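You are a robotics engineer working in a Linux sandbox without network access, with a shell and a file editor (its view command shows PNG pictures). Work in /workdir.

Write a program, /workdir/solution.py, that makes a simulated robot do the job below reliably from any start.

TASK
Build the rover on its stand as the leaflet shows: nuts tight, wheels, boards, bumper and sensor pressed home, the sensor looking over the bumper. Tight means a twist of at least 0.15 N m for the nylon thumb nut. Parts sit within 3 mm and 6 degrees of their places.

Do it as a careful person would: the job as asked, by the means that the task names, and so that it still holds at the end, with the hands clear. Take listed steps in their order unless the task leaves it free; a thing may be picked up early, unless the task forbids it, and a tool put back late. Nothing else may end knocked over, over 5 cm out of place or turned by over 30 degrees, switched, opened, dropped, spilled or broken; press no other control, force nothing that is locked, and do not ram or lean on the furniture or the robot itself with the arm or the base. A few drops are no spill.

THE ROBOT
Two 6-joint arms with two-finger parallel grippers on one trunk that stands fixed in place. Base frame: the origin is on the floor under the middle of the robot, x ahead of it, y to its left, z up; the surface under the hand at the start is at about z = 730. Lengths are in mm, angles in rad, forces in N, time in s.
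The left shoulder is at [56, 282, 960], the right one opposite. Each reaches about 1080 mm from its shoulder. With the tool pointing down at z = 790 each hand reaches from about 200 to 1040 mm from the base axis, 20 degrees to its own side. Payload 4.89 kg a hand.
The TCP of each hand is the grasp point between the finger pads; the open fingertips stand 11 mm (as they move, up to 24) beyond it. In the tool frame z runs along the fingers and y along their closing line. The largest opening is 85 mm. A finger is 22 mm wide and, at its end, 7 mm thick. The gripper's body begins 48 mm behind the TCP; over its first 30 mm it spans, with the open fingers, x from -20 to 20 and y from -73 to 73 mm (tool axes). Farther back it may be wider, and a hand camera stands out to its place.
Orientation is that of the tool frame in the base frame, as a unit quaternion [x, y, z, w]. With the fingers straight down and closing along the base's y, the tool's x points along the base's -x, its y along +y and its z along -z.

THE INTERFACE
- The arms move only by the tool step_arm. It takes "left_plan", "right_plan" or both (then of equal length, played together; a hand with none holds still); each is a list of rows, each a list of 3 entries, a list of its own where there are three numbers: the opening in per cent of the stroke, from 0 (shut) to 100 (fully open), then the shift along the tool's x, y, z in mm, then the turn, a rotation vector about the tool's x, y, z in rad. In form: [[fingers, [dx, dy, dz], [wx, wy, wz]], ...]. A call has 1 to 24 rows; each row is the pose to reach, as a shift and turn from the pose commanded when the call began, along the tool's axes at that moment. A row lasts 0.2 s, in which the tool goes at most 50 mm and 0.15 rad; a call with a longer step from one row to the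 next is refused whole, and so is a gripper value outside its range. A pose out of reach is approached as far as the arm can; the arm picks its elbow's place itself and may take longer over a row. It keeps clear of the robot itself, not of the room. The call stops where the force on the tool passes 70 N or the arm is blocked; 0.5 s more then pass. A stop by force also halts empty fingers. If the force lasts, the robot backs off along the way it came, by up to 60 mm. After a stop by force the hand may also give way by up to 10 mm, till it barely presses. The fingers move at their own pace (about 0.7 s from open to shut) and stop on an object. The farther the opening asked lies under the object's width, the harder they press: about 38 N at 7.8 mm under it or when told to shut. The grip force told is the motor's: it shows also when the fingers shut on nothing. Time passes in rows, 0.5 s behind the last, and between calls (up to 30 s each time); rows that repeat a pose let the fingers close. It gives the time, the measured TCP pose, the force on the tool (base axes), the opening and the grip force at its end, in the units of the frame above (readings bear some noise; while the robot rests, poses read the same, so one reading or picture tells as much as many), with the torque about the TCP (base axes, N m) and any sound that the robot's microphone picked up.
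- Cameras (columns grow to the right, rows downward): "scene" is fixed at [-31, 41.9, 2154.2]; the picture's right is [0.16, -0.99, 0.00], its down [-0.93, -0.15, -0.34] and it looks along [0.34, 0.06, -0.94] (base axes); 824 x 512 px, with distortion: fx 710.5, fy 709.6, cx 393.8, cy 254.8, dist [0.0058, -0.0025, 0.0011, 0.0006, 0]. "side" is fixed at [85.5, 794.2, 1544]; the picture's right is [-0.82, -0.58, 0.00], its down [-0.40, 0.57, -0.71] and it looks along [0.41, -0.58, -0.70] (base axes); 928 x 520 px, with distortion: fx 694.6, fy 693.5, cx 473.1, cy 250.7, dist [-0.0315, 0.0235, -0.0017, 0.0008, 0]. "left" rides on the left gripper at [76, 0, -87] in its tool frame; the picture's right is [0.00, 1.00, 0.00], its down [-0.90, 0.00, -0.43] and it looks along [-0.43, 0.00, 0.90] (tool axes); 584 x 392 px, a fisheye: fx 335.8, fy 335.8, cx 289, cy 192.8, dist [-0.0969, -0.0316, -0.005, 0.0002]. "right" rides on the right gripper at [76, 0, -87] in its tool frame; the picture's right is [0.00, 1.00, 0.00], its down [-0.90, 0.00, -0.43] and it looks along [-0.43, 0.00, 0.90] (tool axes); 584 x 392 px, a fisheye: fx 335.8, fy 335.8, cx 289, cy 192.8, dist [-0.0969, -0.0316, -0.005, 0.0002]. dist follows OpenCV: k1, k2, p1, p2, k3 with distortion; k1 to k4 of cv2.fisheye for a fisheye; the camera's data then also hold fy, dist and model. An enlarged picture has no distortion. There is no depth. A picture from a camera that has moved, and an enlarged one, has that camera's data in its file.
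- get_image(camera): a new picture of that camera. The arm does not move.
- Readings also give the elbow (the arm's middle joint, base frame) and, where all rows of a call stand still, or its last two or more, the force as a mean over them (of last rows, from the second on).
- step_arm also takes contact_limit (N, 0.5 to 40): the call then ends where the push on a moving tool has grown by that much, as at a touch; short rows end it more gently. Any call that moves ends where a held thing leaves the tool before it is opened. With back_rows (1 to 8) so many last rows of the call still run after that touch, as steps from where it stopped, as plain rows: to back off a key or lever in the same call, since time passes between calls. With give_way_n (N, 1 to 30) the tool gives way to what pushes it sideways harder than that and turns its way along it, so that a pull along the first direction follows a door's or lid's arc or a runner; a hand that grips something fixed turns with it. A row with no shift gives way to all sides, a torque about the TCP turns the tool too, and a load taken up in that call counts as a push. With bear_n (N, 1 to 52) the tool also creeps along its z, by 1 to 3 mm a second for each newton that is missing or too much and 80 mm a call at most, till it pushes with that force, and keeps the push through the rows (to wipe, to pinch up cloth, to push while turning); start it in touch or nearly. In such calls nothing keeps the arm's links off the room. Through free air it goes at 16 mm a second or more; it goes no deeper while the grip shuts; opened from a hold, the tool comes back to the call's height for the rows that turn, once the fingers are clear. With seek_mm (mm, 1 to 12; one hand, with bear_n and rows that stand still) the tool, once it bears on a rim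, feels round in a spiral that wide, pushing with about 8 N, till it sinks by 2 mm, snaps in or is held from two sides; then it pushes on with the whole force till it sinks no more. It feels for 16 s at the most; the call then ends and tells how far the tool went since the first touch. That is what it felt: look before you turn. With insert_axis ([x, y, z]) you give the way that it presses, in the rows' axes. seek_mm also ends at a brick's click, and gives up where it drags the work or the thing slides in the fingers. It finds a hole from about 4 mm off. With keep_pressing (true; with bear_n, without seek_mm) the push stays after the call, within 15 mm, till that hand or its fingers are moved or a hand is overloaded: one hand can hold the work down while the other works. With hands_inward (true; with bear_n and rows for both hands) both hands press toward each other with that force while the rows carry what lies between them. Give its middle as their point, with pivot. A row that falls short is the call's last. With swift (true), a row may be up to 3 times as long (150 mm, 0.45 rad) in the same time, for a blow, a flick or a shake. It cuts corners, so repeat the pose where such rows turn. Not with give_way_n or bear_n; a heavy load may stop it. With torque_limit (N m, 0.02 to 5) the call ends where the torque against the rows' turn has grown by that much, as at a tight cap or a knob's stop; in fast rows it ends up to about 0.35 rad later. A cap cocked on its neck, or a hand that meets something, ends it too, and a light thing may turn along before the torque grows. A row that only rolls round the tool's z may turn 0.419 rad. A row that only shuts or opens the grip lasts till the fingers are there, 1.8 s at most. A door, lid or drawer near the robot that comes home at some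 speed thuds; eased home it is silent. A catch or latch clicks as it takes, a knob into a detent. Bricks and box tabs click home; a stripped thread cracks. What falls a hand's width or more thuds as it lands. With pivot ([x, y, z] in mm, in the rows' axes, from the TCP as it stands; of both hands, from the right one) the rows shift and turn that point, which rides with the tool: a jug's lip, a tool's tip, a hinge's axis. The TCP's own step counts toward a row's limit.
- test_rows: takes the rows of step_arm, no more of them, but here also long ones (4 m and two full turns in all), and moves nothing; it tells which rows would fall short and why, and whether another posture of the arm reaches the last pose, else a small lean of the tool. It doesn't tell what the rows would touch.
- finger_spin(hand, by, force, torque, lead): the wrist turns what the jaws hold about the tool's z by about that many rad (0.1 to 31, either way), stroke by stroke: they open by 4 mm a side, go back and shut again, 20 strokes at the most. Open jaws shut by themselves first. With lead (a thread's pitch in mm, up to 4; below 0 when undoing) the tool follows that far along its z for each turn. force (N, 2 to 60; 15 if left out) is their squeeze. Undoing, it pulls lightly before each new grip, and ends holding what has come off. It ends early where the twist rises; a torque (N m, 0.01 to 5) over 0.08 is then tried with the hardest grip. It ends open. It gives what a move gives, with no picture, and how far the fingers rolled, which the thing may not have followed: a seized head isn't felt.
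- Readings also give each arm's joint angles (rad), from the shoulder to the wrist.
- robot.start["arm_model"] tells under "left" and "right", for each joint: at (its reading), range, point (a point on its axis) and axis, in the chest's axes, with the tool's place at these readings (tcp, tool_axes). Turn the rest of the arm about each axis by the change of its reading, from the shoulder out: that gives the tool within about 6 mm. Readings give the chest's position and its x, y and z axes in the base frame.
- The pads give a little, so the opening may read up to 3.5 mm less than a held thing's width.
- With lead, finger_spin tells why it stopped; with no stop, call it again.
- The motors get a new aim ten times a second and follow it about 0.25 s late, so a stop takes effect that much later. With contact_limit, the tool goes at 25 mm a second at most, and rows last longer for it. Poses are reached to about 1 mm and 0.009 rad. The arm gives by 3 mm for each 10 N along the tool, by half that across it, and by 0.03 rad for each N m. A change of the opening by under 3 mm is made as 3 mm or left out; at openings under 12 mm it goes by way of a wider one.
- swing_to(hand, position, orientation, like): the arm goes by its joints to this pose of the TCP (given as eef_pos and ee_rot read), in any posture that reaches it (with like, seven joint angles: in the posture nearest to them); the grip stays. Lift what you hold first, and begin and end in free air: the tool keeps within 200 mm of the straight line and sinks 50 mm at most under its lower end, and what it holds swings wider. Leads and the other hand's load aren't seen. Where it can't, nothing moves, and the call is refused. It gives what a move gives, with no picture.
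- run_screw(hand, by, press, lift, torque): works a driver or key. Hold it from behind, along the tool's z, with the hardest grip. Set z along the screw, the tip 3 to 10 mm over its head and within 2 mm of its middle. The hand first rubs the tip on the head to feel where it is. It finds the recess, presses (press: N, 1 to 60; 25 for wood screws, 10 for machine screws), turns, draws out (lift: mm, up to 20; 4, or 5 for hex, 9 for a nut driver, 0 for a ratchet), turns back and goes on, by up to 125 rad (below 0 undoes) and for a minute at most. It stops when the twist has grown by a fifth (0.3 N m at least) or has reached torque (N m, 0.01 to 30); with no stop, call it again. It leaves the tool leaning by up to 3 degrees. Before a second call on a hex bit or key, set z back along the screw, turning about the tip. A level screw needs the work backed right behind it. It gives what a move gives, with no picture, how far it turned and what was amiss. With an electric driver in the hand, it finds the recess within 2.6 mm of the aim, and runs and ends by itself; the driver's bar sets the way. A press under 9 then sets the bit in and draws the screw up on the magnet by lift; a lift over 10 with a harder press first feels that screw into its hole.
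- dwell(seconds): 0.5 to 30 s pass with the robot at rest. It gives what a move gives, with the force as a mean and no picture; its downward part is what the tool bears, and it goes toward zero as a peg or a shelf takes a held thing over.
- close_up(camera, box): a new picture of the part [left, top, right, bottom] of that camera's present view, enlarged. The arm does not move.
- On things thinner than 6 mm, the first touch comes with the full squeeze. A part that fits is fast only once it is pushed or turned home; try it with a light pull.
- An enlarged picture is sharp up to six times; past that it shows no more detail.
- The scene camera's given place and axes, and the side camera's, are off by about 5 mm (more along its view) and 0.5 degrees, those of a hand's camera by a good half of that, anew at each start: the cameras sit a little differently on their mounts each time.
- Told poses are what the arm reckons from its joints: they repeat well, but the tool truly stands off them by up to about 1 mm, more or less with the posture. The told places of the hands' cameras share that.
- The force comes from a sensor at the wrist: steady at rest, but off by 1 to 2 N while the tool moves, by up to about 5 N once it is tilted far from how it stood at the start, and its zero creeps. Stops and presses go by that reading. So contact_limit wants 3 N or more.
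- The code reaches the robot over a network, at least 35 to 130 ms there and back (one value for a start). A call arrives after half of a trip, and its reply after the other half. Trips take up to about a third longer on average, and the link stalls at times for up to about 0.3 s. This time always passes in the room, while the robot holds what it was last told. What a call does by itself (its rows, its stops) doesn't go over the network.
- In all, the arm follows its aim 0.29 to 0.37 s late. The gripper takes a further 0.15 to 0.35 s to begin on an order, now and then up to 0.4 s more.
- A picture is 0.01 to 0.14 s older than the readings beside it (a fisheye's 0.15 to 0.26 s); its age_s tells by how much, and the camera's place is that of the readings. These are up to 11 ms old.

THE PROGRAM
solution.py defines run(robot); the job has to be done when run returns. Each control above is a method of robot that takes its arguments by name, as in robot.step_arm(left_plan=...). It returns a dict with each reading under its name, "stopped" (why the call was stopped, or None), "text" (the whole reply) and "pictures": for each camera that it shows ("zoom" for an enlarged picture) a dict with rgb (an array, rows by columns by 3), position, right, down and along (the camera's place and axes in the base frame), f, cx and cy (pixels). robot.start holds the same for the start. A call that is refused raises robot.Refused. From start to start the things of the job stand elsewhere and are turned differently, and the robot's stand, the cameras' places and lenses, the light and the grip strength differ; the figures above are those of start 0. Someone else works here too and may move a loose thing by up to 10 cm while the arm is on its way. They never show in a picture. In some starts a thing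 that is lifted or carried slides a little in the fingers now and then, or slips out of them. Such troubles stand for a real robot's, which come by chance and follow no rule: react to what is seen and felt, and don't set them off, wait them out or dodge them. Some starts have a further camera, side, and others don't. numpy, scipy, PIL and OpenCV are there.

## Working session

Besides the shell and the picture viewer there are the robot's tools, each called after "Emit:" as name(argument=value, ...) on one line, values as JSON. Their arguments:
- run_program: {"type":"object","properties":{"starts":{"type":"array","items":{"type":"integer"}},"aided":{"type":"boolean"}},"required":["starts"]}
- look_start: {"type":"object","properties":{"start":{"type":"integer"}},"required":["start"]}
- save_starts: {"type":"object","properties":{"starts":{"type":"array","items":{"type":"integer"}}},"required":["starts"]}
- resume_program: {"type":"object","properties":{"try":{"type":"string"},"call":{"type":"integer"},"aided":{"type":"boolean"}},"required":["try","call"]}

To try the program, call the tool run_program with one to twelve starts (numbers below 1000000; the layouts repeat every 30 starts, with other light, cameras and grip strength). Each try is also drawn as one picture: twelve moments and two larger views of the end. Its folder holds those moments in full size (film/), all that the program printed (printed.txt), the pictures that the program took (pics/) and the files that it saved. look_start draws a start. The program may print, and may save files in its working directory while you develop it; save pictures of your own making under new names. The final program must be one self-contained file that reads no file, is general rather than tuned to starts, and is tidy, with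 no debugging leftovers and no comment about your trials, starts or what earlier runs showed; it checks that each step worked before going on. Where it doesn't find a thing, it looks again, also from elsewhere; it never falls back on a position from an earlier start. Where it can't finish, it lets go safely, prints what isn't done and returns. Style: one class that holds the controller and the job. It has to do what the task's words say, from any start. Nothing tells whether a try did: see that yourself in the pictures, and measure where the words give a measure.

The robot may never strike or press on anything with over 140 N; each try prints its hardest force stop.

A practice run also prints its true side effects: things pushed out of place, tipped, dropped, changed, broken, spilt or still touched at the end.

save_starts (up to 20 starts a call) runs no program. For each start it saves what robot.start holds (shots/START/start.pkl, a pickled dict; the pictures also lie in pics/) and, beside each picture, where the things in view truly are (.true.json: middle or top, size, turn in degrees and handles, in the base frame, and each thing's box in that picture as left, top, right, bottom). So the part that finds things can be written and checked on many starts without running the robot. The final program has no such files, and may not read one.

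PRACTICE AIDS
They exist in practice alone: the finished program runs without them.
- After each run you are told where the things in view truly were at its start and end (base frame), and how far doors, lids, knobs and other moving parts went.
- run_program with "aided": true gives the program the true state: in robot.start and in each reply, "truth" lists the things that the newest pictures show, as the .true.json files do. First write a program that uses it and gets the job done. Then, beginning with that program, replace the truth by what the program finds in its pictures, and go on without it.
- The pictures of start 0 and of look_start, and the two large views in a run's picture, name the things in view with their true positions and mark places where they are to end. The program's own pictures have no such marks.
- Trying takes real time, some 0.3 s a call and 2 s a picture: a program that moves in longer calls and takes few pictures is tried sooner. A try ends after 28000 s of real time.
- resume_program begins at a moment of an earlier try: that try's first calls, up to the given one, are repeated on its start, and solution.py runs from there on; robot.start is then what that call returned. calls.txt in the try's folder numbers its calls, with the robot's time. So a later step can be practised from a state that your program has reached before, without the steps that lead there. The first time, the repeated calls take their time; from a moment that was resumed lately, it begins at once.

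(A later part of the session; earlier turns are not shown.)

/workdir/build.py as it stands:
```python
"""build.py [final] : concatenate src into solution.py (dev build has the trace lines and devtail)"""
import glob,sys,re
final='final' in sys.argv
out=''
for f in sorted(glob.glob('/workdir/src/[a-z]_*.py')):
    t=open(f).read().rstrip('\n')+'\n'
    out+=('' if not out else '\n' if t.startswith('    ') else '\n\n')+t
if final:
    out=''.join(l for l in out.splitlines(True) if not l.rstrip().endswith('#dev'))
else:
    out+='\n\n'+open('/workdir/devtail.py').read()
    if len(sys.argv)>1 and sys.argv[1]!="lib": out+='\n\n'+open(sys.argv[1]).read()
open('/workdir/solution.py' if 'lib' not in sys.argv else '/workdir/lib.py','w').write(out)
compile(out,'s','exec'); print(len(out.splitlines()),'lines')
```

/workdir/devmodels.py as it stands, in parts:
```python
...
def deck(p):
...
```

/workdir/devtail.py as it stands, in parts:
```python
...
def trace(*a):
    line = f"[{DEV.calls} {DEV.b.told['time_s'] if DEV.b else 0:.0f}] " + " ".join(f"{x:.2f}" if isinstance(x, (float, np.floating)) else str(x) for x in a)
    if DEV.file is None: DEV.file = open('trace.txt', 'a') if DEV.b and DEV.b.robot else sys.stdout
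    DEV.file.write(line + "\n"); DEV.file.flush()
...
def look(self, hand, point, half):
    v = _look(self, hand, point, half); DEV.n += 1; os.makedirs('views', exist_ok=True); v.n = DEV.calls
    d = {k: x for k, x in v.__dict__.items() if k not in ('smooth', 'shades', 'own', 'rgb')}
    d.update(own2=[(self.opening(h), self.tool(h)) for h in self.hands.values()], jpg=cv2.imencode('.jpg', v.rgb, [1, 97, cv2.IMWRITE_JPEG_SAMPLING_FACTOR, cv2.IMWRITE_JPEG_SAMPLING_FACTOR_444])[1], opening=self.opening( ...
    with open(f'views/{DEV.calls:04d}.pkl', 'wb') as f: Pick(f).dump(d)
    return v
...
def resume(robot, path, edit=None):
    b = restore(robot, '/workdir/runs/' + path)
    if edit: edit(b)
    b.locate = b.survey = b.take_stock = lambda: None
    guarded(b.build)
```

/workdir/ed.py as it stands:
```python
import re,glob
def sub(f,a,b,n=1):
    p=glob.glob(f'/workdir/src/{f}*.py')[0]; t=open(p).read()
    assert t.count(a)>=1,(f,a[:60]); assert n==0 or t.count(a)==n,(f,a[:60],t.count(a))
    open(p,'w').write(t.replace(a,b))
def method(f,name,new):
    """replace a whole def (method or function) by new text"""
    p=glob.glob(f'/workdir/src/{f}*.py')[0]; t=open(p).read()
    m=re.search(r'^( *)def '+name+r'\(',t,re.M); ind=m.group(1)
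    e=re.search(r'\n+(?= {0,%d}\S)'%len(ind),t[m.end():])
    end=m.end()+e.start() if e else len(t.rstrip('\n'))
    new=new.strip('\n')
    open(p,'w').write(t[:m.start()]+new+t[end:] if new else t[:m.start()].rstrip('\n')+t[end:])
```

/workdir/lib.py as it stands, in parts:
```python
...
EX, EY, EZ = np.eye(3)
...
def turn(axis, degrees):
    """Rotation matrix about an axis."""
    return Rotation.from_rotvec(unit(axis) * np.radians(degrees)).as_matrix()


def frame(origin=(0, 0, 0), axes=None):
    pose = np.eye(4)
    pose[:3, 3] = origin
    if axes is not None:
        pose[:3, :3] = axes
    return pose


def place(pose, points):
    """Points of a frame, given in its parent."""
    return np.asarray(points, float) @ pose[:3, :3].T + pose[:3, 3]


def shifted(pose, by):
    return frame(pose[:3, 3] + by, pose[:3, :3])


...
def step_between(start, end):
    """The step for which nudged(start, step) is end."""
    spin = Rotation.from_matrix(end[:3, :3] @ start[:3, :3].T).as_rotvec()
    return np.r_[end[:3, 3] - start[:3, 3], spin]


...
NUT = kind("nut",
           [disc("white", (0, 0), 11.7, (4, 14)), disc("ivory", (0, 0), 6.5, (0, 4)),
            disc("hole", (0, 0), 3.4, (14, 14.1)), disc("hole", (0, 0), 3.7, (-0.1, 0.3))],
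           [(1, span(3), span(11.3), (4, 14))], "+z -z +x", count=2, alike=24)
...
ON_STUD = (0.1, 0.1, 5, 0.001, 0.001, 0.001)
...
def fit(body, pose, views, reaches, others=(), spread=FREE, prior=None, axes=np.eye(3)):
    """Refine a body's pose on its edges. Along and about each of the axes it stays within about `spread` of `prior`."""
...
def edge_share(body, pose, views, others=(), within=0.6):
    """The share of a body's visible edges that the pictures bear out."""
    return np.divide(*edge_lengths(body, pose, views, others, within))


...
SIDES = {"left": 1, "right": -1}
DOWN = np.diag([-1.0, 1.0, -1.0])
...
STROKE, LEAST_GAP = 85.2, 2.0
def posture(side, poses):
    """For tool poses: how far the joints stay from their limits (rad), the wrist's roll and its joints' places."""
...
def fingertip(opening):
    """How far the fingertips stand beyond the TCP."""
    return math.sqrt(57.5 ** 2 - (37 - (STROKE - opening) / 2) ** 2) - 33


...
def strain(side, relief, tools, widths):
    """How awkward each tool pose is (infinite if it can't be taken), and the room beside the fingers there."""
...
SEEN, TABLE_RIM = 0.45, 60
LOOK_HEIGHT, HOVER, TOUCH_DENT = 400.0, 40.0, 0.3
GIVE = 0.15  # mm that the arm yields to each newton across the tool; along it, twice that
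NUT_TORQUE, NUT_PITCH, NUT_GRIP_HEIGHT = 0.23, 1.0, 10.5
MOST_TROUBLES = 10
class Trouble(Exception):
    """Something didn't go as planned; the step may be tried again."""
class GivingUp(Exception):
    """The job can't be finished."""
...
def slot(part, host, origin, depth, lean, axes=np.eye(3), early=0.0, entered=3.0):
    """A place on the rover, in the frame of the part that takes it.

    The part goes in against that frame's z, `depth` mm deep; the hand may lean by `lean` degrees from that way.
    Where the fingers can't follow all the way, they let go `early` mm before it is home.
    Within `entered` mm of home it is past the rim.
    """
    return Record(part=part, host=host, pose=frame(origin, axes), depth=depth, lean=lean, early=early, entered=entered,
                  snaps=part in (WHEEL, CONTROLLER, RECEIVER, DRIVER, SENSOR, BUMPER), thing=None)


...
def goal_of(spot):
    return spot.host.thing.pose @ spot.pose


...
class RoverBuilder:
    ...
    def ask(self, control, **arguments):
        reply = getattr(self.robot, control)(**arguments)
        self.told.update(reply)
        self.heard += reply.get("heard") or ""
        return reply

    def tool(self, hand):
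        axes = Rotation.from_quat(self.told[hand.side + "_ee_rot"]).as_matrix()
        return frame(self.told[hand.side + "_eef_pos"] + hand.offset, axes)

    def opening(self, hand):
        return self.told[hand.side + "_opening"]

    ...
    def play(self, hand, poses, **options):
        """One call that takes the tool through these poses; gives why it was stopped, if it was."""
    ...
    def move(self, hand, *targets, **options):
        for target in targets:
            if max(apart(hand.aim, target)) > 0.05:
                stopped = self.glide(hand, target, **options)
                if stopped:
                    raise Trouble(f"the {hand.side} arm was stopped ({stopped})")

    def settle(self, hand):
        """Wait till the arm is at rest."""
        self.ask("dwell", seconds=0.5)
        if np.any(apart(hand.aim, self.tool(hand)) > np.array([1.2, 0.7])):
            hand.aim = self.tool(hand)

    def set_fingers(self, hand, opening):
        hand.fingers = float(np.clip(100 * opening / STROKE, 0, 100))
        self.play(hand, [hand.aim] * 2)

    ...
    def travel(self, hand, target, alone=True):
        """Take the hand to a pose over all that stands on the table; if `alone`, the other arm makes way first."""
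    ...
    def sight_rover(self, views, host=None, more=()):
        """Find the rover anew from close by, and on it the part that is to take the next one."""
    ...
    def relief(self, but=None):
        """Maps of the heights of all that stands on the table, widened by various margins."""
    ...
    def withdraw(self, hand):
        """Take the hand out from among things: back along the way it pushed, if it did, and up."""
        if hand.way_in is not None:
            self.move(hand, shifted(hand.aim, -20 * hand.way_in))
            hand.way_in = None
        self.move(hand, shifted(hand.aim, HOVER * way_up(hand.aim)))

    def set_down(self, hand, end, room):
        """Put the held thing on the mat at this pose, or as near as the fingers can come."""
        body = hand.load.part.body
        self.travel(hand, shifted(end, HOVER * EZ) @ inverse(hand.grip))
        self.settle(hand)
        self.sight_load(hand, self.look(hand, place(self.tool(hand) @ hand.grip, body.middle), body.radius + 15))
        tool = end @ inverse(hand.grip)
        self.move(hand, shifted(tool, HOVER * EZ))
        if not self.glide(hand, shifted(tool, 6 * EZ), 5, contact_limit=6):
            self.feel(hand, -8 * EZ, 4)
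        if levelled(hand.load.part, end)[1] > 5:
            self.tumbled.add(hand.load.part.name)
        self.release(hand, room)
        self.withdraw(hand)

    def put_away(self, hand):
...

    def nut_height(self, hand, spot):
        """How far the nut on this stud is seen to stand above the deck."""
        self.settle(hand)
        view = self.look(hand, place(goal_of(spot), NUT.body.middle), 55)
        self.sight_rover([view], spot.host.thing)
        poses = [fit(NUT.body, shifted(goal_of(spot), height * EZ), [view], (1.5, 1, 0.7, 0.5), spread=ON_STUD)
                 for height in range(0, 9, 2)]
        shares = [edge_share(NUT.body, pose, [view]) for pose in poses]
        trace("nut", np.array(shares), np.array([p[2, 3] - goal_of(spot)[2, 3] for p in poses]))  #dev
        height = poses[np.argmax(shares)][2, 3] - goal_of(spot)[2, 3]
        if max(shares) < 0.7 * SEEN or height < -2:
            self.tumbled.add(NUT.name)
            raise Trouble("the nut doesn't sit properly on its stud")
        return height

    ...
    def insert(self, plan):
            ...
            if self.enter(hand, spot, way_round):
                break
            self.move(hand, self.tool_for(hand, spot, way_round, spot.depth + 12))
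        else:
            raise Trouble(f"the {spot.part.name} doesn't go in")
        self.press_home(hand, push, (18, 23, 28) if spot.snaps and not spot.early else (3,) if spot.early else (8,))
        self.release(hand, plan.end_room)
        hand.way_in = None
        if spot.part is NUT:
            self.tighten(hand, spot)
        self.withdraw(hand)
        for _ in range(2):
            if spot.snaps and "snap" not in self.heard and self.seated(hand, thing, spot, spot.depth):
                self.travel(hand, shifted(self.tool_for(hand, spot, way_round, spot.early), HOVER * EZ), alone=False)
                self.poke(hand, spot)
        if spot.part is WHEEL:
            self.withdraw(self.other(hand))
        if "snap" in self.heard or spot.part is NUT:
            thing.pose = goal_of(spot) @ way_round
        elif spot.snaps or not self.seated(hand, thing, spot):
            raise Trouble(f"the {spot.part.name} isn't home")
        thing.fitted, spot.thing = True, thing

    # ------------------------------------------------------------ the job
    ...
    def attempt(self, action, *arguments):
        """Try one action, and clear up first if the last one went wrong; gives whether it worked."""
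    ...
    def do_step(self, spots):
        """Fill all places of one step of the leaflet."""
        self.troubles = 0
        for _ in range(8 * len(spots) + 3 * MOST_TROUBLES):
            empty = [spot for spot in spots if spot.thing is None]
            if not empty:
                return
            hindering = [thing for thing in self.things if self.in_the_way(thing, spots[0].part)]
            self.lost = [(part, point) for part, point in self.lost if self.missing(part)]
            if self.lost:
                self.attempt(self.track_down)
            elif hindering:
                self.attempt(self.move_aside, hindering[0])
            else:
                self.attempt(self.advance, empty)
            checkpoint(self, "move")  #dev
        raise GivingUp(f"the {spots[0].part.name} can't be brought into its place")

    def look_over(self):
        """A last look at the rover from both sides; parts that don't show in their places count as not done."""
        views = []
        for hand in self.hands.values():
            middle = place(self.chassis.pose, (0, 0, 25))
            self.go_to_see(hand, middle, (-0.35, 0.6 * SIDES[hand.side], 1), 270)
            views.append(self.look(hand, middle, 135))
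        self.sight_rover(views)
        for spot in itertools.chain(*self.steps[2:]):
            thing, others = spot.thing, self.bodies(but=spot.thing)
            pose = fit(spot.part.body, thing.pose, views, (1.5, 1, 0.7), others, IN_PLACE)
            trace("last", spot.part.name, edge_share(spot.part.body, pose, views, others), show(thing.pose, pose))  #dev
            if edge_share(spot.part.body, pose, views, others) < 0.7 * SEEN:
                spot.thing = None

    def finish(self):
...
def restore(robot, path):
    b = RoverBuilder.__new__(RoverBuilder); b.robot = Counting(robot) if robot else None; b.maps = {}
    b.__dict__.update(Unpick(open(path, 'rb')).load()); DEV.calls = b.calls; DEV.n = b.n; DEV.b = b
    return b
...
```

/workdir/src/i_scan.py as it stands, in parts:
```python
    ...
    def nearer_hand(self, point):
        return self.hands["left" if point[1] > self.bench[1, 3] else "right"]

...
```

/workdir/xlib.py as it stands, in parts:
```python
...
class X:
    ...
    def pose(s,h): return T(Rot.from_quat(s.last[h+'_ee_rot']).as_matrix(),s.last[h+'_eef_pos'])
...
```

```bash
cd /workdir/runs/019_start21 && grep -E "TROUBLE|INJECTED|found|gone|reconsider|PLAN" trace.txt | cut -c1-200 | sed -n 1,200p
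```

```text
[81 167] PLAN battery right cost 0.20 w 38.00 rooms 4.00 4.00 spot [ 689.17 -115.19  774.07] z [-0.  0. -1.] [ 0. -0. -1.] tip [0.  0.  8.2]
[106 213] PLAN motor left cost 3.64 w 64.00 rooms 4.00 2.00 spot [732.91 -79.03 784.87] z [-0.85  0.17 -0.5 ] [-0.   -0.5  -0.87] tip [ 0.   -4.43 12.06]
[129 258] PLAN motor left cost 3.64 w 64.00 rooms 4.00 2.00 spot [646.75 -79.59 785.24] z [-0.49 -0.71 -0.5 ] [-0.   -0.5  -0.86] tip [ 0.    4.43 12.06]
[154 312] PLAN motor left cost 3.36 w 64.00 rooms 4.00 4.00 shift [675.83 238.16 752.57] z [ 0.5  -0.05 -0.87] [-0.43  0.75 -0.5 ] tip [ 0.   -0.26  9.05]
[171 349] PLAN motor left cost 0.92 w 19.00 rooms 4.00 4.00 spot [ 733.   -151.54  785.31] z [ 0.22  0.13 -0.97] [ 0.26 -0.   -0.97] tip [4.25 4.68 9.5 ]
[181 372] INJECTED motor [ 734.12 -168.22  832.28] from rover [-38.09  13.38  58.58]
[181 372] TROUBLE injected drop of the motor
[189 388] found motor 0.75 [ 725.8  -117.4   806.24] up [0.07 1.   0.  ]
[198 401] reconsider motor [0.78 0.12 0.08 0.78 0.35 0.16 0.16 0.05 0.15] [ 274. -101. -123.  275.   31.  -86.  -76. -125.  -78.] [ 0.07 -0.11  0.14  0.17  1.06  0.32] tilt 90.08
[198 401] PLAN motor left cost 0.34 w 19.00 rooms 4.00 4.00 shift [693.52 210.7  752.57] z [ 0.05  0.01 -1.  ] [-0. -0. -1.] tip [ 0.5 -2.   9.5]
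[224 457] reconsider motor [0.79 0.04 0.05 0.79 0.59 0.13 0.79 0.59 0.79] [ 282. -246. -143.  282.  166.  -90.  282.  166.  282.] [-0.25 -0.1   0.54 -0.2   0.18  0.2 ] tilt 90.00
[224 457] PLAN motor left cost 0.92 w 19.00 rooms 4.00 4.00 spot [ 733.   -151.54  785.31] z [-0.21 -0.15 -0.97] [ 0.26 -0.   -0.97] tip [4.25 4.68 9.5 ]
[227 464] TROUBLE the motor isn't where it was
[233 474] gone motor 0.00
[233 474] found motor 0.84 [634.86 247.93 752.57] up [0. 1. 0.]
[233 474] TROUBLE the motor has been moved
[244 489] reconsider motor [0.82 0.06 0.05 0.82 0.63 0.06 0.82 0.68 0.63] [ 300. -227. -143.  300.  184.  -92.  300.  216.  184.] [ 0.11 -0.16 -0.   -0.    0.    0.03] tilt 90.00
[244 489] PLAN motor left cost 0.92 w 19.00 rooms 4.00 4.00 spot [ 733.   -151.54  785.31] z [-0.21 -0.15 -0.97] [ 0.26 -0.   -0.97] tip [4.25 4.68 9.5 ]
[277 552] reconsider motor [0.73 0.33 0.09 0.43 0.26 0.73 0.24 0.24 0.16] [ 289. -126. -136.   58.  -24.  288.  -37.  -41.  -93.] [ 0.24 -0.13 -0.    0.    0.    0.24] tilt 0.00
[277 552] PLAN motor left cost 5.07 w 64.00 rooms 4.00 4.00 shift [684.   224.   741.57] z [ 0.  0. -1.] [ 0. -0. -1.] tip [ 0. -0.  3.]
[301 604] reconsider motor [0.75 0.63 0.07 0.34 0.75 0.4  0.4  0.75 0.13] [ 296.  -19. -153.   21.  296.   50.   58.  296. -104.] [-0.09 -0.69 -0.02 -0.09  0.02 -0.07] tilt 0.00
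[301 604] PLAN motor right cost 4.81 w 64.00 rooms 4.00 2.00 spot [ 646.97 -151.01  785.5 ] z [-0.43  0.75 -0.5 ] [-0.    0.5  -0.87] tip [ 0.   -4.43 12.06]
[334 666] reconsider nut [0.79 0.4  0.77 0.79 0.35 0.79 0.31 0.3 ] [110.  33. 107. 111.  12. 110.   1.  -1.] [ 0.17 -0.14 -0.    0.    0.    2.75] tilt 0.00
[334 666] PLAN nut left cost 0.00 w 22.60 rooms 4.00 4.00 shift [684.   224.   741.67] z [ 0.  0. -1.] [ 0.  0. -1.] tip [0.  0.  2.5]
[353 704] PLAN sensor right cost 0.10 w 20.50 rooms 4.00 4.00 shift [ 608.   -280.    741.57] z [ 0.  0. -1.] [ 0.  0. -1.] tip [ 0.25 -0.   13.5 ]
[370 737] PLAN wheel right cost 1.44 w 54.80 rooms 4.00 4.00 spot [ 626.16 -174.92  785.17] z [-0.34 -0.37 -0.87] [-0.13  0.87 -0.48] tip [-1.8   0.    6.59]
[400 807] PLAN wheel right cost 1.49 w 54.80 rooms 4.00 4.00 spot [ 754.38 -175.46  784.74] z [ 0.25  0.43 -0.87] [-0.13  0.87 -0.48] tip [1.8  0.   6.59]
[433 879] PLAN wheel left cost 1.90 w 54.80 rooms 4.00 4.00 spot [626.72 -56.31 784.92] z [ 0.43 -0.25 -0.87] [ 0.12 -0.87 -0.48] tip [1.8  0.   6.59]
[466 952] PLAN wheel right cost 2.06 w 54.80 rooms 4.00 4.00 shift [756.    76.   741.77] z [ 0. -0. -1.] [-0. -0. -1.] tip [0.  0.  2.6]
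[487 997] PLAN wheel left cost 1.50 w 54.80 rooms 4.00 4.00 spot [755.23 -55.64 785.74] z [-0.35 -0.35 -0.87] [ 0.13 -0.87 -0.48] tip [-1.8   0.    6.59]
[518 1079] PLAN deck left cost 0.00 w 17.40 rooms 4.00 4.00 spot [ 691.63 -115.65  801.07] z [ 0. -0. -1.] [-0. -0. -1.] tip [40.  -0.   1.5]
[528 1102] INJECTED deck [ 691.15 -115.93  837.19] from rover [  2.98 -11.47  62.73]
[528 1102] TROUBLE injected drop of the deck
[535 1115] found deck 0.50 [ 682.42 -102.59  812.35] up [-0.05 -0.07 -1.  ]
[545 1137] reconsider deck [0.74 0.76 0.75 0.24 0.39 0.19 0.53 0.2  0.22] [ 613. 1221.  624.  -88.  128. -122.  618. -144.  -99.] [   2.45   -0.91    0.27 -167.     62.01    0.11] tilt 1.57
[545 1137] PLAN deck left cost 0.00 w 17.40 rooms 4.00 4.00 shift [580.   100.   744.07] z [-0.02 -0.02 -1.  ] [-0. -0. -1.] tip [40.  -0.   1.5]
[569 1178] reconsider deck [0.88 0.76 0.53 0.15 0.3  0.25 0.22 0.16] [1536.  189.  615. -357.   13.  -70. -377. -471.] [-0.33 -0.05 -0.25  0.12  0.12 -0.06] tilt 0.00
[569 1178] PLAN deck left cost 0.00 w 17.40 rooms 4.00 4.00 spot [ 691.63 -115.65  801.07] z [ 0. -0. -1.] [-0. -0. -1.] tip [40.  -0.   1.5]
[599 1233] reconsider nut [0.73 0.39 0.71 0.74 0.73 0.73 0.72 0.71 0.34] [94. 28. 90. 99. 96. 95. 93. 91.  9.] [ 0.66  0.29  0.   -0.    0.    4.38] tilt 0.00
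[599 1233] PLAN nut left cost 0.00 w 22.60 rooms 4.00 4.00 spot [ 620.55 -115.95  800.98] z [-0.  0. -1.] [-0. -0. -1.] tip [0.  0.  2.5]
[624 1290] TROUBLE the rover isn't where it was
[637 1312] gone nut 0.04
[637 1312] TROUBLE the nut has been moved
[673 1358] reconsider nut [0.76 0.39 0.76 0.77 0.32 0.77 0.3 ] [104.  29. 102. 106.   5. 106.  -1.] [-0.36 -0.14  1.   -0.12 -0.03 -0.  ] tilt 0.00
[673 1358] PLAN nut left cost 0.00 w 22.60 rooms 4.00 4.00 spot [ 631.55 -102.05  799.99] z [-0.  0. -1.] [-0. -0. -1.] tip [0.  0.  2.5]
[683 1384] INJECTED nut [ 631.9  -102.54  834.48] from rover [ 68.04 -50.78  61.79]
[683 1384] TROUBLE injected drop of the nut
[689 1394] found nut 0.75 [584.43 -38.63 748.75] up [-0.    0.21  0.98]
[710 1426] found nut 0.66 [ 629.82 -101.48  820.57] up [ 0.09 -0.08  0.99]
[719 1446] reconsider nut [0.32 0.27 0.33 0.26 0.31 0.21 0.28 0.31 0.69] [  4.  -9.   6.  -8.   3. -19.  -5.   2.  86.] [ 0.38 -0.93 -7.25  3.65  6.46  0.1 ] tilt 2.24
[719 1446] PLAN nut left cost 0.09 w 22.60 rooms 4.00 4.00 shift [568.    88.   741.67] z [-0.03 -0.02 -1.  ] [-0.  0. -1.] tip [0. 0. 4.]
[743 1499] reconsider nut [0.8  0.4  0.82 0.79 0.8  0.8  0.8  0.78 0.78] [112.  32. 117. 108. 111. 111. 110. 108. 107.] [   0.12    0.06    1.13   -0.1     0.01 -177.71] tilt 0.00
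[743 1499] PLAN nut left cost 0.00 w 22.60 rooms 4.00 4.00 spot [ 631.55 -102.05  799.99] z [-0. -0. -1.] [-0. -0. -1.] tip [0.  0.  2.5]
[790 1747] reconsider nut [0.68 0.38 0.67 0.68 0.67 0.67 0.7  0.68 0.67] [84. 28. 82. 84. 82. 83. 90. 85. 83.] [ 0.56  0.73 -0.96  2.08 -1.42 -0.92] tilt 2.52
[790 1747] PLAN nut right cost 0.51 w 22.60 rooms 2.00 4.00 spot [ 775.67 -112.32  799.73] z [ 0.03  0.04 -1.  ] [-0. -0. -1.] tip [0.  0.  2.5]
[832 1963] PLAN controller right cost 0.47 w 32.00 rooms 4.00 4.00 spot [ 707.97 -108.15  799.76] z [ 0.12 -0.23 -0.97] [ 0.01  0.26 -0.97] tip [-0.93  0.    5.58]
[857 2012] PLAN receiver right cost 0.92 w 24.00 rooms 4.00 4.00 spot [ 749.04 -141.9   799.6 ] z [-0.23 -0.13 -0.97] [ 0.26 -0.02 -0.97] tip [1.32 0.   4.13]
[867 2035] INJECTED receiver [ 748.64 -141.35  836.85] from rover [-17.71  87.12  61.62]
[867 2035] TROUBLE injected drop of the receiver
[873 2042] found receiver 0.77 [ 708.56 -224.61  750.57] up [ 0.  0. -1.]
[882 2057] reconsider receiver [0.66 0.29 0.55 0.66 0.66 0.55 0.66 0.53 0.32] [168.  -3. 116. 167. 168. 116. 168. 104.   8.] [ 0.23  0.15 -0.   -0.    0.    0.05] tilt 180.00
[882 2057] PLAN receiver right cost 2.88 w 40.00 rooms 4.00 4.00 shift [ 692.5  -347.79  753.57] z [ 0.17  0.47 -0.87] [-0.43  0.75 -0.5 ] tip [ 0.   -1.38 11.44]
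[900 2097] gone receiver 0.02
[900 2097] found receiver 0.70 [ 678.92 -324.46  750.57] up [ 0. -0. -1.]
[900 2097] TROUBLE the receiver has been moved
[911 2116] reconsider receiver [0.59 0.25 0.49 0.59 0.49 0.59 0.59 0.5  0.49] [145. -25.  99. 145.  98. 145. 145. 100.  99.] [ 0.03  0.05 -0.   -0.   -0.    0.24] tilt 180.00
[911 2116] PLAN receiver right cost 3.54 w 24.00 rooms 2.00 4.00 shift [ 680.47 -344.35  758.77] z [ 0.61  0.35 -0.71] [ 0.75  0.43 -0.5 ] tip [-8.8   0.   10.78]
[930 2161] gone receiver 0.33
[930 2161] found receiver 0.58 [ 685.71 -341.29  759.86] up [0.93 0.04 0.36]
[930 2161] TROUBLE the receiver has been moved
[941 2176] reconsider receiver [0.55 0.15 0.26 0.55 0.29 0.26 0.55] [ 91. -57. -14.  91.  -7. -14.  91.] [ 0.03  0.64  0.19  1.42  2.09 -2.51] tilt 70.19
[941 2176] PLAN receiver right cost 2.65 w 24.00 rooms 4.00 4.00 shift [ 688.   -340.    741.57] z [-0.56 -0.32 -0.76] [-0.25 -0.43 -0.87] tip [-6.71  0.    7.42]
[965 2223] reconsider receiver [0.46 0.25 0.27 0.46 0.46 0.46 0.46 0.46 0.22] [ 82. -23. -15.  82.  82.  82.  82.  82. -59.] [ 0.05  0.31  0.08 -0.03  0.03 -0.16] tilt 0.00
[965 2223] PLAN receiver right cost 0.60 w 24.00 rooms 4.00 4.00 spot [ 749.04 -141.9   799.6 ] z [ 0.13  0.22 -0.97] [ 0.26 -0.02 -0.97] tip [1.32 0.   4.13]
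[994 2274] reconsider motor driver [0.64 0.34 0.49 0.64 0.51 0.34 0.64 0.5  0.24] [180. -19.  96. 178. 116.  17. 180. 109. -28.] [ 0.88  0.   -0.57 -0.19  0.01 -0.44] tilt 0.19
[994 2274] PLAN motor driver right cost 0.53 w 30.00 rooms 4.00 4.00 spot [750.83 -80.53 799.41] z [-0.09  0.24 -0.97] [ 0.26 -0.02 -0.97] tip [1.32 0.   4.13]
[1003 2298] INJECTED motor driver [749.16 -81.17 840.4 ] from rover [-61.09  27.01  66.71]
[1003 2298] TROUBLE injected drop of the motor driver
[1016 2322] found motor driver 0.69 [ 811.43 -152.96  759.04] up [-0.69  0.72 -0.01]
[1026 2342] reconsider motor driver [0.69 0.17 0.44 0.69 0.58 0.32 0.69 0.45 0.34] [ 149. -115.   53.  149.  110.   10.  148.   66.  -12.] [-1.27 -1.61  4.44  1.6  -0.32  0.44] tilt 90.86
[1026 2342] PLAN motor driver right cost 3.88 w 34.00 rooms 2.00 4.00 shift [ 683.28 -342.73  745.48] z [ 0.06  0.71 -0.7 ] [ 0.75  0.43 -0.5 ] tip [0.   4.5  9.05]
[1051 2389] reconsider motor driver [0.71 0.18 0.43 0.72 0.43 0.53 0.6  0.71 0.45] [175. -79.  54. 177.  54.  92. 126. 172.  61.] [-0.25 -0.4   0.45  2.78  7.33 -4.15] tilt 35.52
[1051 2389] PLAN motor driver right cost 1.15 w 34.00 rooms 4.00 4.00 shift [ 568.   -360.    741.57] z [-0.35 -0.06 -0.93] [-0.13  0.22 -0.97] tip [ 0.   -0.93  5.58]
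[1074 2432] reconsider motor driver [0.67 0.25 0.43 0.67 0.67 0.41 0.26 0.67 0.42] [201. -72.  72. 201. 201.  59. -18. 201.  63.] [ 0.46  0.13  0.    0.21 -0.15 -0.  ] tilt 0.00
[1074 2432] PLAN motor driver right cost 0.53 w 30.00 rooms 4.00 4.00 spot [750.83 -80.53 799.41] z [-0.22 -0.13 -0.97] [ 0.26 -0.02 -0.97] tip [1.32 0.   4.13]
[1105 2490] reconsider servo [0.56 0.36 0.7  0.7  0.56 0.7  0.7  0.56] [ 93. -10. 145. 145.  93. 144. 145.  93.] [ -0.15  -0.38  -0.    -0.     0.   179.12] tilt 0.00
[1105 2490] PLAN servo right cost 0.30 w 12.00 rooms 4.00 4.00 spot [ 664.16 -104.94  799.62] z [ 0. -0. -1.] [-0. -0. -1.] tip [-0.   0.  15.5]
[1114 2511] INJECTED servo [ 664.73 -105.95  849.92] from rover [88.14 47.1  74.22]
[1114 2511] TROUBLE injected drop of the servo
[1142 2556] found servo 0.55 [512.06 114.37 758.91] up [ 0.17 -0.32 -0.93]
[1145 2574] gone servo 0.04
[1145 2574] TROUBLE the servo has been moved
[1171 2609] found servo 0.50 [511.85 112.03 758.01] up [ 0.17 -0.44 -0.88]
[1175 2632] gone servo 0.05
[1175 2632] TROUBLE the servo has been moved
[1190 2658] found servo 0.46 [505.03 108.23 757.35] up [-0.55  0.   -0.84]
[1193 2670] gone servo 0.24
[1193 2670] TROUBLE the servo has been moved
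[1231 2722] gone bumper 0.00
[1231 2722] found bumper 0.70 [ 514.28 -142.32  746.67] up [1. 0. 0.]
[1244 2748] found servo 0.45 [ 544.1  -123.88  755.93] up [ 0.76 -0.65 -0.09]
[1247 2766] gone servo 0.25
[1247 2766] found servo 0.52 [ 540.79 -125.35  749.62] up [-0.1  -0.89 -0.45]
[1247 2766] TROUBLE the servo has been moved
[1258 2785] reconsider servo [0.68 0.1  0.38 0.68 0.39 0.23 0.68 0.39 0.4 ] [  99. -126.   28.  100.   22.  -20.  100.   -0.   28.] [-0.11 -0.    1.43 -0.75  0.34  0.54] tilt 117.28
[1258 2785] PLAN servo right cost 10.90 w 23.00 rooms 4.00 4.00 shift [ 679.33 -324.97  747.67] z [-0.23 -0.02 -0.97] [ 0.13 -0.22 -0.97] tip [ 0.   -0.14 11.96]
[1283 2838] reconsider servo [0.7  0.1  0.38 0.7  0.38 0.31 0.68 0.44 0.45] [112. -78.  31. 111.  11.  -8. 106.  40.   9.] [ 0.34  0.62 -0.99 -1.12 -0.31 -0.44] tilt 88.74
[1283 2838] PLAN servo right cost 5.33 w 23.00 rooms 2.00 1.00 spot [ 664.16 -104.94  799.62] z [-0.42  0.74 -0.52] [-0.5   0.03 -0.87] tip [ 0.   -3.2  17.54]
[1311 2893] PLAN sensor right cost 0.05 w 20.50 rooms 4.00 4.00 spot [ 664.34 -104.71  827.  ] z [-0. -0. -1.] [-0. -0. -1.] tip [ 0.25 -0.    6.  ]
[1320 2913] INJECTED sensor [ 663.78 -104.34  868.88] from rover [48.86 33.53 94.46]
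[1320 2913] TROUBLE injected drop of the sensor
[1330 2930] found sensor 0.48 [ 729.89 -259.83  752.57] up [ 1. -0. -0.]
[1340 2953] reconsider sensor [0.58 0.08 0.33 0.58 0.58 0.37 0.45] [ 184. -161.  -58.  184.  184.   46.   94.] [ 1.02 -0.31 -0.   -0.    0.   -0.37] tilt 90.00
[1340 2953] PLAN sensor right cost 4.18 w 46.00 rooms 4.00 4.00 shift [568.   103.   752.57] z [-0. -0. -1.] [ 0.  0. -1.] tip [-8.3  0.  19. ]
[1366 3007] reconsider sensor [0.61 0.08 0.34 0.61 0.37 0.09 0.61 0.32] [ 190. -198.  -35.  190.   43.  -81.  190.   10.] [-0.53 -0.05  0.76 -0.24  0.05  0.08] tilt 90.00
[1366 3007] PLAN sensor left cost 3.27 w 46.00 rooms 2.00 4.00 spot [ 664.34 -104.71  827.  ] z [ 0.    0.87 -0.5 ] [ 0.5  -0.03 -0.87] tip [-0.7   0.    2.98]
[1391 3062] PLAN bumper left cost 3.62 w 12.00 rooms 4.00 4.00 shift [574.52  91.77 745.11] z [-0.2  -0.46 -0.87] [-0.28 -0.74 -0.61] tip [ -1.05 -26.01  15.3 ]
[1408 3103] gone bumper 0.11
[1408 3103] found bumper 0.86 [563.09  85.41 746.67] up [ 1. -0. -0.]
[1408 3103] TROUBLE the bumper has been moved
[1419 3124] reconsider bumper [0.82 0.07 0.76 0.28 0.15 0.12 0.48 0.32 0.82] [ 325. -177.  287.  -11. -100. -108.  -31.  -33.  325.] [ 0.    0.05  0.   -0.    0.   -0.22] tilt 90.00
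[1419 3124] PLAN bumper left cost 3.62 w 12.00 rooms 4.00 4.00 shift [574.52  91.77 745.11] z [ 0.25 -0.43 -0.87] [-0.28 -0.74 -0.61] tip [ -1.05 -26.01  15.3 ]
[1436 3166] gone bumper 0.11
[1436 3166] found bumper 0.70 [555.51  78.6  778.93] up [0.2  0.62 0.76]
[1436 3166] TROUBLE the bumper has been moved
[1447 3183] reconsider bumper [0.18 0.13 0.18 0.19 0.1  0.23 0.16 0.15 0.74] [ -48.  -95.  -48.  -64. -100.  -42.  -72.  -85.  302.] [ 20.34   3.89 -25.93  16.85 -77.34 -29.05] tilt 90.00
[1447 3183] PLAN bumper left cost 3.62 w 12.00 rooms 4.00 4.00 shift [574.52  91.77 745.11] z [ 0.25 -0.43 -0.87] [-0.28 -0.74 -0.61] tip [ -1.05 -26.01  15.3 ]
[1464 3225] gone bumper 0.11
[1464 3225] found bumper 0.88 [562.25  85.1  746.67] up [ 1. -0. -0.]
[1464 3225] TROUBLE the bumper has been moved
[1475 3245] reconsider bumper [0.8  0.07 0.76 0.27 0.18 0.29 0.26 0.27 0.8 ] [ 310. -171.  284.  -14.  -63.   -8.  -26.  -45.  311.] [-0.17 -0.09  0.   -0.    0.   -0.21] tilt 90.00
[1475 3245] PLAN bumper left cost 3.62 w 12.00 rooms 4.00 4.00 shift [574.52  91.77 745.11] z [ 0.25 -0.43 -0.87] [-0.28 -0.74 -0.61] tip [ -1.05 -26.01  15.3 ]
[1492 3287] gone bumper 0.11
[1492 3287] found bumper 0.88 [561.63  85.88 746.67] up [ 1. -0. -0.]
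[1492 3287] TROUBLE the bumper has been moved
[1503 3308] reconsider bumper [0.77 0.06 0.75 0.27 0.16 0.12 0.49 0.29 0.77] [ 291. -166.  278.  -15.  -98. -100.  -18.  -43.  291.] [-0.31  0.11  0.   -0.    0.   -0.17] tilt 90.00
[1503 3308] PLAN bumper left cost 3.62 w 12.00 rooms 4.00 4.00 shift [574.52  91.77 745.11] z [ 0.25 -0.43 -0.87] [-0.28 -0.74 -0.61] tip [ -1.05 -26.01  15.3 ]
[1520 3353] gone bumper 0.11
[1520 3353] found bumper 0.75 [551.89  84.24 779.02] up [0.2  0.49 0.85]
[1520 3353] TROUBLE the bumper has been moved
[1531 3368] reconsider bumper [0.18 0.14 0.18 0.06 0.18 0.75 0.18 0.75 0.17] [ -67.  -99.  -69. -115.  -66.  290.  -69.  290.  -67.] [ 19.62   1.49 -23.33  18.82 -77.01 -24.97] tilt 90.00
[1531 3368] PLAN bumper left cost 3.62 w 12.00 rooms 4.00 4.00 shift [574.52  91.77 745.11] z [ 0.24 -0.44 -0.87] [-0.28 -0.74 -0.61] tip [ -1.05 -26.01  15.3 ]
[1548 3409] gone bumper 0.11
[1548 3409] found bumper 0.72 [556.82  84.07 752.22] up [-0. -0.  1.]
[1548 3409] TROUBLE the bumper has been moved
[1559 3423] reconsider bumper [0.5  0.32 0.5  0.36 0.14 0.28 0.18 0.31 0.17] [  29.    9.   30.  -17. -118.  -10.  -64.   -7.  -42.] [   1.43    1.78   -6.4     5.22    2.88 -179.71] tilt 3.80
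[1559 3423] PLAN bumper left cost 3.26 w 10.20 rooms 4.00 2.00 spot [ 607.92 -101.89  782.56] z [ 0.06  0.03 -1.  ] [-0. -0. -1.] tip [  0.  -22.   18.8]
[1565 3438] TROUBLE the fingers didn't close on the bumper
[1577 3454] reconsider bumper [0.49 0.28 0.5  0.27 0.22 0.25 0.49 0.26 0.84] [ 20. -93.  26. -16. -43. -38. -41. -24. 345.] [ 13.95   4.39  11.17  41.64 -75.26  -0.87] tilt 90.00
[1577 3454] PLAN bumper left cost 3.62 w 12.00 rooms 4.00 4.00 shift [574.52  91.77 745.11] z [ 0.25 -0.44 -0.87] [-0.28 -0.74 -0.61] tip [ -1.05 -26.01  15.3 ]
[1594 3500] gone bumper 0.11
[1594 3500] found bumper 0.88 [563.31  85.76 746.67] up [ 1. -0. -0.]
[1594 3500] TROUBLE the bumper has been moved
[1605 3522] reconsider bumper [0.78 0.06 0.76 0.27 0.15 0.28 0.26 0.3  0.78] [ 298. -170.  287.  -18.  -93.  -11.  -25.  -11.  298.] [-0.35  0.07  0.   -0.    0.   -0.24] tilt 90.00
[1605 3522] PLAN bumper left cost 3.62 w 12.00 rooms 4.00 4.00 shift [574.52  91.77 745.11] z [ 0.25 -0.43 -0.87] [-0.28 -0.74 -0.61] tip [ -1.05 -26.01  15.3 ]
[1622 3563] gone bumper 0.11
[1622 3563] found bumper 0.81 [561.96  85.44 748.56] up [-1.   -0.   -0.04]
[1622 3563] TROUBLE the bumper has been moved
[1633 3584] reconsider bumper [0.75 0.07 0.8  0.31 0.15 0.49 0.48 0.8  0.36] [ 276. -172.  309.  -10. -117.   32.   -6.  309.    0.] [  0.19   0.04  -2.26 157.1   87.4    3.15] tilt 90.00
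[1633 3584] PLAN bumper left cost 3.62 w 12.00 rooms 4.00 4.00 shift [574.52  91.77 745.11] z [ 0.24 -0.44 -0.87] [-0.28 -0.74 -0.61] tip [ -1.05 -26.01  15.3 ]
[1650 3627] gone bumper 0.11
[1650 3627] found bumper 0.88 [562.76  85.5  746.67] up [ 1. -0. -0.]
[1650 3627] TROUBLE the bumper has been moved
[1661 3650] reconsider bumper [0.8  0.06 0.75 0.27 0.16 0.12 0.21 0.34 0.8 ] [ 310. -174.  279.  -19.  -90. -104.  -46.  -21.  309.] [-0.31  0.18  0.   -0.    0.   -0.18] tilt 90.00
[1661 3650] PLAN bumper left cost 3.62 w 12.00 rooms 4.00 4.00 shift [574.52  91.77 745.11] z [ 0.25 -0.43 -0.87] [-0.28 -0.74 -0.61] tip [ -1.05 -26.01  15.3 ]
[1678 3692] gone bumper 0.11
[1678 3692] found bumper 0.89 [561.61  85.06 746.67] up [ 1. -0. -0.]
[1678 3692] TROUBLE the bumper has been moved
```

```bash
cd /workdir && python3 build.py lib && cat > t9.py <<'E'
exec(open('/workdir/lib.py').read())
b=restore(None,'/workdir/runs/019_start20/ck/0432.pkl')
for spot in b.steps[4]:
  for side in SIDES:
    for tip in (4.5,6,7,8,9,10.5,14.5):
        width=23.4
        centre=place(goal_of(spot),(0,0,tip+fingertip(width)))
        tools=np.array([frame(centre,turn(EZ,a)@DOWN) for a in range(0,360,5)])
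        tools=tools[np.argsort(-posture(side,tools).roll)]
        c,r=strain(side,b.relief(),tools,np.full(len(tools),width))
        print(spot.pose[0,3],side,tip,''.join(str(int(x)) for x in r))
E
python3 t9.py; grep -E "^\[(44[0-9]|45[0-9]|46[0-9]) " runs/019_start20/trace.txt | cut -c1-200
```

```text
2099 lines
72.0 left 4.5 021000000000000000000012244444444444221000000000000000000012244444444400
72.0 left 6 021000000000000000000012244444444444221000000000000000000012244444444400
72.0 left 7 021000000011111000000112244444444444221000000011111000000112244444444400
72.0 left 8 021100000012221000000112244444444444221100000012221000000112244444444400
72.0 left 9 021100000012221000000112244444444444221100000012221000000112244444444400
72.0 left 10.5 022100000012221000000122244444444444222100000012221000000122244444444400
72.0 left 14.5 044222222222222222222244444444444444444222222222222222222244444444444400
72.0 right 4.5 004444444422100000000000000000001224444444444422100000000000000000001200
72.0 right 6 004444444422100000000000000000001224444444444422100000000000000000001200
72.0 right 7 004444444422100000001111100000011224444444444422100000001111100000011200
72.0 right 8 004444444422110000001222100000011224444444444422110000001222100000011200
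72.0 right 9 004444444422110000001222100000011224444444444422110000001222100000011200
72.0 right 10.5 004444444422210000001222100000012224444444444422210000001222100000012200
72.0 right 14.5 004444444444422222222222222222224444444444444444422222222222222222224400
-72.0 left 4.5 004444444444444442110112222221001244444444444444444442110112222221001200
-72.0 left 6 004444444444444442210112222221101244444444444444444442210112222221101200
-72.0 left 7 004444444444444442210112222221122244444444444444444442210112222221122200
-72.0 left 8 004444444444444444211112222221122444444444444444444444211112222221122400
-72.0 left 9 004444444444444444422112222221224444444444444444444444422112222221224400
-72.0 left 10.5 004444444444444444444444444444444444444444444444444444444444444444444400
-72.0 left 14.5 004444444444444444444444444444444444444444444444444444444444444444444400
-72.0 right 4.5 010012444444444444444444421101122222210012444444444444444444421101122200
-72.0 right 6 011012444444444444444444422101122222211012444444444444444444422101122200
-72.0 right 7 011222444444444444444444422101122222211222444444444444444444422101122200
-72.0 right 8 011224444444444444444444442111122222211224444444444444444444442111122200
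-72.0 right 9 012244444444444444444444444221122222212244444444444444444444444221122200
-72.0 right 10.5 044444444444444444444444444444444444444444444444444444444444444444444400
-72.0 right 14.5 044444444444444444444444444444444444444444444444444444444444444444444400
[441 932] reconsider nut [0.79 0.26 0.79 0.77 0.32 0.76 0.32 0.31] [109. -12. 110. 107.   4. 104.   5.   2.] [   0.51   -1.65    0.49   -6.2     7.97 -176.02] tilt 0.00
[441 932] PLAN nut left cost 0.00 w 22.60 rooms 4.00 4.00 spot [669.19 -14.41 800.58] z [ 0.  0. -1.] [-0.  0. -1.] tip [0.  0.  2.5]
[444 942] hover nut 0.77 0.85 [-0.06 -0.   -0.    0.    0.    0.  ]
[446 947] gripped 22.40 22.60 32.60 [0.0, 0.1, -0.4]
[452 959] load 0.90 1 2 [-0.75 -0.48 -1.44  0.03  1.15  0.  ]
[452 959] rover 0.92 [ 0.02 -0.16 -1.24  0.01 -0.03  0.08]
[452 959] off [  0.49  -0.35 -32.13  -0.34   0.86  -0.03]
[455 963] load 0.94 0 2 [ 0.08  0.09 -0.02  0.   -0.01 -0.  ]
[455 963] rover 0.92 [ 0.   -0.17 -0.22  0.   -0.01  0.  ]
[455 963] off [ -0.31   0.24 -14.07  -0.02   0.18   0.31]
[457 968] in 5.07 [ 0.59 -0.06 -5.07  0.36 -0.11 -0.03] [-0.1  0.2  0.6]
[458 970] pressed 8  0.10 [-1.9  1.3  8.1]
[462 974] rover 0.92 [-0.05  0.04  0.23 -0.   -0.01 -0.02]
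[462 974] nut [0.26 0.87 0.87 0.87 0.87] [-2.03  5.92  5.96  5.97  5.98]
[464 976] finger_spin {'hand': 'left', 'by': 12.5, 'torque': 0.23, 'lead': 1.0} {'fingers rolled': 12.497, 'strokes': 5}
[464 1027] spun [ 0.31 -0.07  0.07  0.3   0.39 -3.82] 34.00
[466 1028] rover 0.94 [ 0.37  0.71 -0.14  0.   -0.01 -0.44]
[466 1028] nut [0.19 0.84 0.85 0.85 0.85] [-2.89  5.44  5.48  5.49  5.52]
[468 1030] finger_spin {'hand': 'left', 'by': 12.5, 'torque': 0.23, 'lead': 1.0} {'fingers rolled': 12.497, 'strokes': 5}
[468 1082] spun [ 0.67 -0.31 -0.09  0.06  0.36 -4.2 ] 34.00
```

```bash
cd /workdir && rm -rf src_019 && cp -r src src_019 && cat > e1.py <<'E'
from ed import *
method('k','nut_height','')
method('k','tighten','')
sub('k','''        if spot.part is NUT:
            self.tighten(hand, spot)
        self.withdraw(hand)
''','''        self.withdraw(hand)
''')
sub('k','''        thing.fitted, spot.thing = True, thing
''','''        thing.fitted, spot.thing, spot.done = True, thing, spot.part is not NUT

    # ------------------------------------------------------------ tightening the nuts

    def unfit(self, spot):
        spot.thing.fitted, spot.thing, spot.done = False, None, False

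    def nut_height(self, hand, spot):
        """How far the nut on this stud is seen to stand above the deck."""
        self.settle(hand)
        view = self.look(hand, place(goal_of(spot), NUT.body.middle), 55)
        self.sight_rover([view], spot.host.thing)
        poses = [fit(NUT.body, shifted(goal_of(spot), height * EZ), [view], (1.5, 1, 0.7, 0.5), spread=ON_STUD)
                 for height in range(0, 9, 2)]
        shares = [edge_share(NUT.body, pose, [view]) for pose in poses]
        trace("nut", np.array(shares), np.array([p[2, 3] - goal_of(spot)[2, 3] for p in poses]))  #dev
        height = poses[np.argmax(shares)][2, 3] - goal_of(spot)[2, 3]
        if max(shares) < 0.7 * SEEN or height < -2:
            self.tumbled.add(NUT.name)
            self.unfit(spot)
            raise Trouble("the nut doesn't sit properly on its stud")
        spot.thing.pose = shifted(goal_of(spot), height * EZ)
        return height

    def stroke(self, hand, spot):
        """The longest turn of the fingers round a nut that touches nothing: where it starts, and how far it goes."""
        tools = np.array([frame(place(goal_of(spot), (0, 0, NUT_GRIP)), turn(EZ, a) @ DOWN) for a in range(0, 360, 5)])
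        tools = tools[np.argsort(-posture(hand.side, tools).roll)]
        free = strain(hand.side, self.relief(but=spot.thing), tools, np.full(len(tools), NUT_WIDTH))[0] < 0.4
        runs = [list(run) for clear, run in itertools.groupby(range(len(tools)), free.__getitem__) if clear]
        if not runs:
            raise Trouble("there is no room to turn the nut")
        run = max(runs, key=len)[:20]
        return tools[run[0], :3, :3], np.radians(5 * (len(run) - 1))

    def twist(self, hand, start, by, pace, squeeze, limit):
        """One stroke on the nut between the fingers; gives how far it went and the twist that it ended with."""
        def torque():
            self.ask("dwell", seconds=0.5)
            return self.told[hand.side + "_moment"] @ start[:3, 2]

        self.move(hand, start)
        self.set_fingers(hand, NUT_WIDTH - squeeze)
        if abs(self.opening(hand) - NUT_WIDTH) > 3:
            raise Trouble("the fingers didn't close on the nut")
        idle = torque()
        self.play(hand, [start @ frame((0, 0, 0.4 + NUT_PITCH * a / (2 * np.pi)), turn(EZ, np.degrees(a)))
                         for a in np.minimum(pace * np.arange(1, 25), by)[:int(by / pace) + 1]], torque_limit=limit)
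        twist, turned = idle - torque(), step_between(start, self.tool(hand))[3:] @ start[:3, 2]
        trace("twist", turned, twist, idle, self.opening(hand), self.told[hand.side + "_grip_force"], self.told[hand.side + "_ft_force"], str(self.told["stopped"])[:40])  #dev
        self.set_fingers(hand, NUT_WIDTH + 2 * LEAST_GAP + 1)
        return turned, twist

    def tighten(self, spot):
        """Run a nut down its stud with a light grip, then tighten it slowly with a firm one."""
        hand = self.nearer_hand(goal_of(spot)[:3, 3])
        axes, by = self.stroke(hand, spot)

        def start(above):
            return frame(place(goal_of(spot), (0, 0, NUT_GRIP + above)), axes)

        hand.fingers = 100 * (NUT_WIDTH + 2 * LEAST_GAP + 1) / STROKE
        self.travel(hand, start(HOVER))
        first = height = self.nut_height(hand, spot)
        hand.way_in = -EZ
        for turns in range(10):
            for _ in range(int(2 * np.pi / by)):
                turned, twist = self.twist(hand, start(max(0, height)), by, 0.2, 3, 0.05)
                height -= NUT_PITCH * turned / (2 * np.pi)
                if twist > 0.05 or turned < by - 0.1:
                    return EXPERIMENT(self, hand, spot, start(max(0, height)))
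            self.move(hand, start(max(0, height)))
            height = self.nut_height(hand, spot)
''')
sub('g','NUT_TORQUE, NUT_PITCH, NUT_GRIP_HEIGHT = 0.23, 1.0, 10.5','NUT_TORQUE, NUT_PITCH, NUT_WIDTH = 0.23, 1.0, 23.4\nNUT_GRIP = 5.5 + fingertip(NUT_WIDTH)  # the height of the TCP over the nut\'s foot')
sub('g','thing=None)','thing=None, done=False)')
sub('l','''            empty = [spot for spot in spots if spot.thing is None]
            if not empty:
                return
''','''            if all(spot.done for spot in spots):
                return
            slack = [spot for spot in spots if spot.thing and not spot.done]
''')
sub('l','''            else:
                self.attempt(self.advance, empty)
''','''            elif slack:
                self.attempt(self.tighten, slack[0])
            else:
                self.attempt(self.advance, [spot for spot in spots if not spot.done])
''')
sub('l','''                spot.thing = None
''','''                spot.done = False
''')
sub('l','if spot.thing is None]','if not spot.done]')
E
python3 e1.py && cat >> devtail.py <<'E'
_restore = restore
def restore(robot, path):
    b = _restore(robot, path)
    for s in itertools.chain(*b.steps):
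        if not hasattr(s, 'done'): s.done = s.thing is not None
    for k, v in dict(failures=[]).items(): b.__dict__.setdefault(k, v)
    return b
E
cat > x4.py <<'E'
def EXPERIMENT(self, hand, spot, start):
    self.move(hand, start); self.nut_height(hand, spot)
    for k in range(3):
        self.move(hand, start)
        self.set_fingers(hand, 0); self.ask("dwell", seconds=0.5)
        idle = self.told[hand.side + "_moment"] @ start[:3, 2]
        for i in range(1, 20):
            self.play(hand, [start @ frame((0,0,0), turn(EZ, np.degrees(0.05 * i)))]*2); self.ask("dwell", seconds=0.5)
            t = idle - self.told[hand.side + "_moment"] @ start[:3, 2]
            trace("exp", k, i, step_between(start, self.tool(hand))[3:] @ start[:3, 2], round(t,3).__repr__(), self.opening(hand), self.told[hand.side + "_grip_force"], self.heard)
        self.set_fingers(hand, 28.4)
        self.move(hand, start); self.nut_height(hand, spot)
    raise GivingUp("experiment")
def run(robot): resume(robot, '019_start20/ck/0432.pkl')
E
python3 build.py x4.py
```

```text
2166 lines
```

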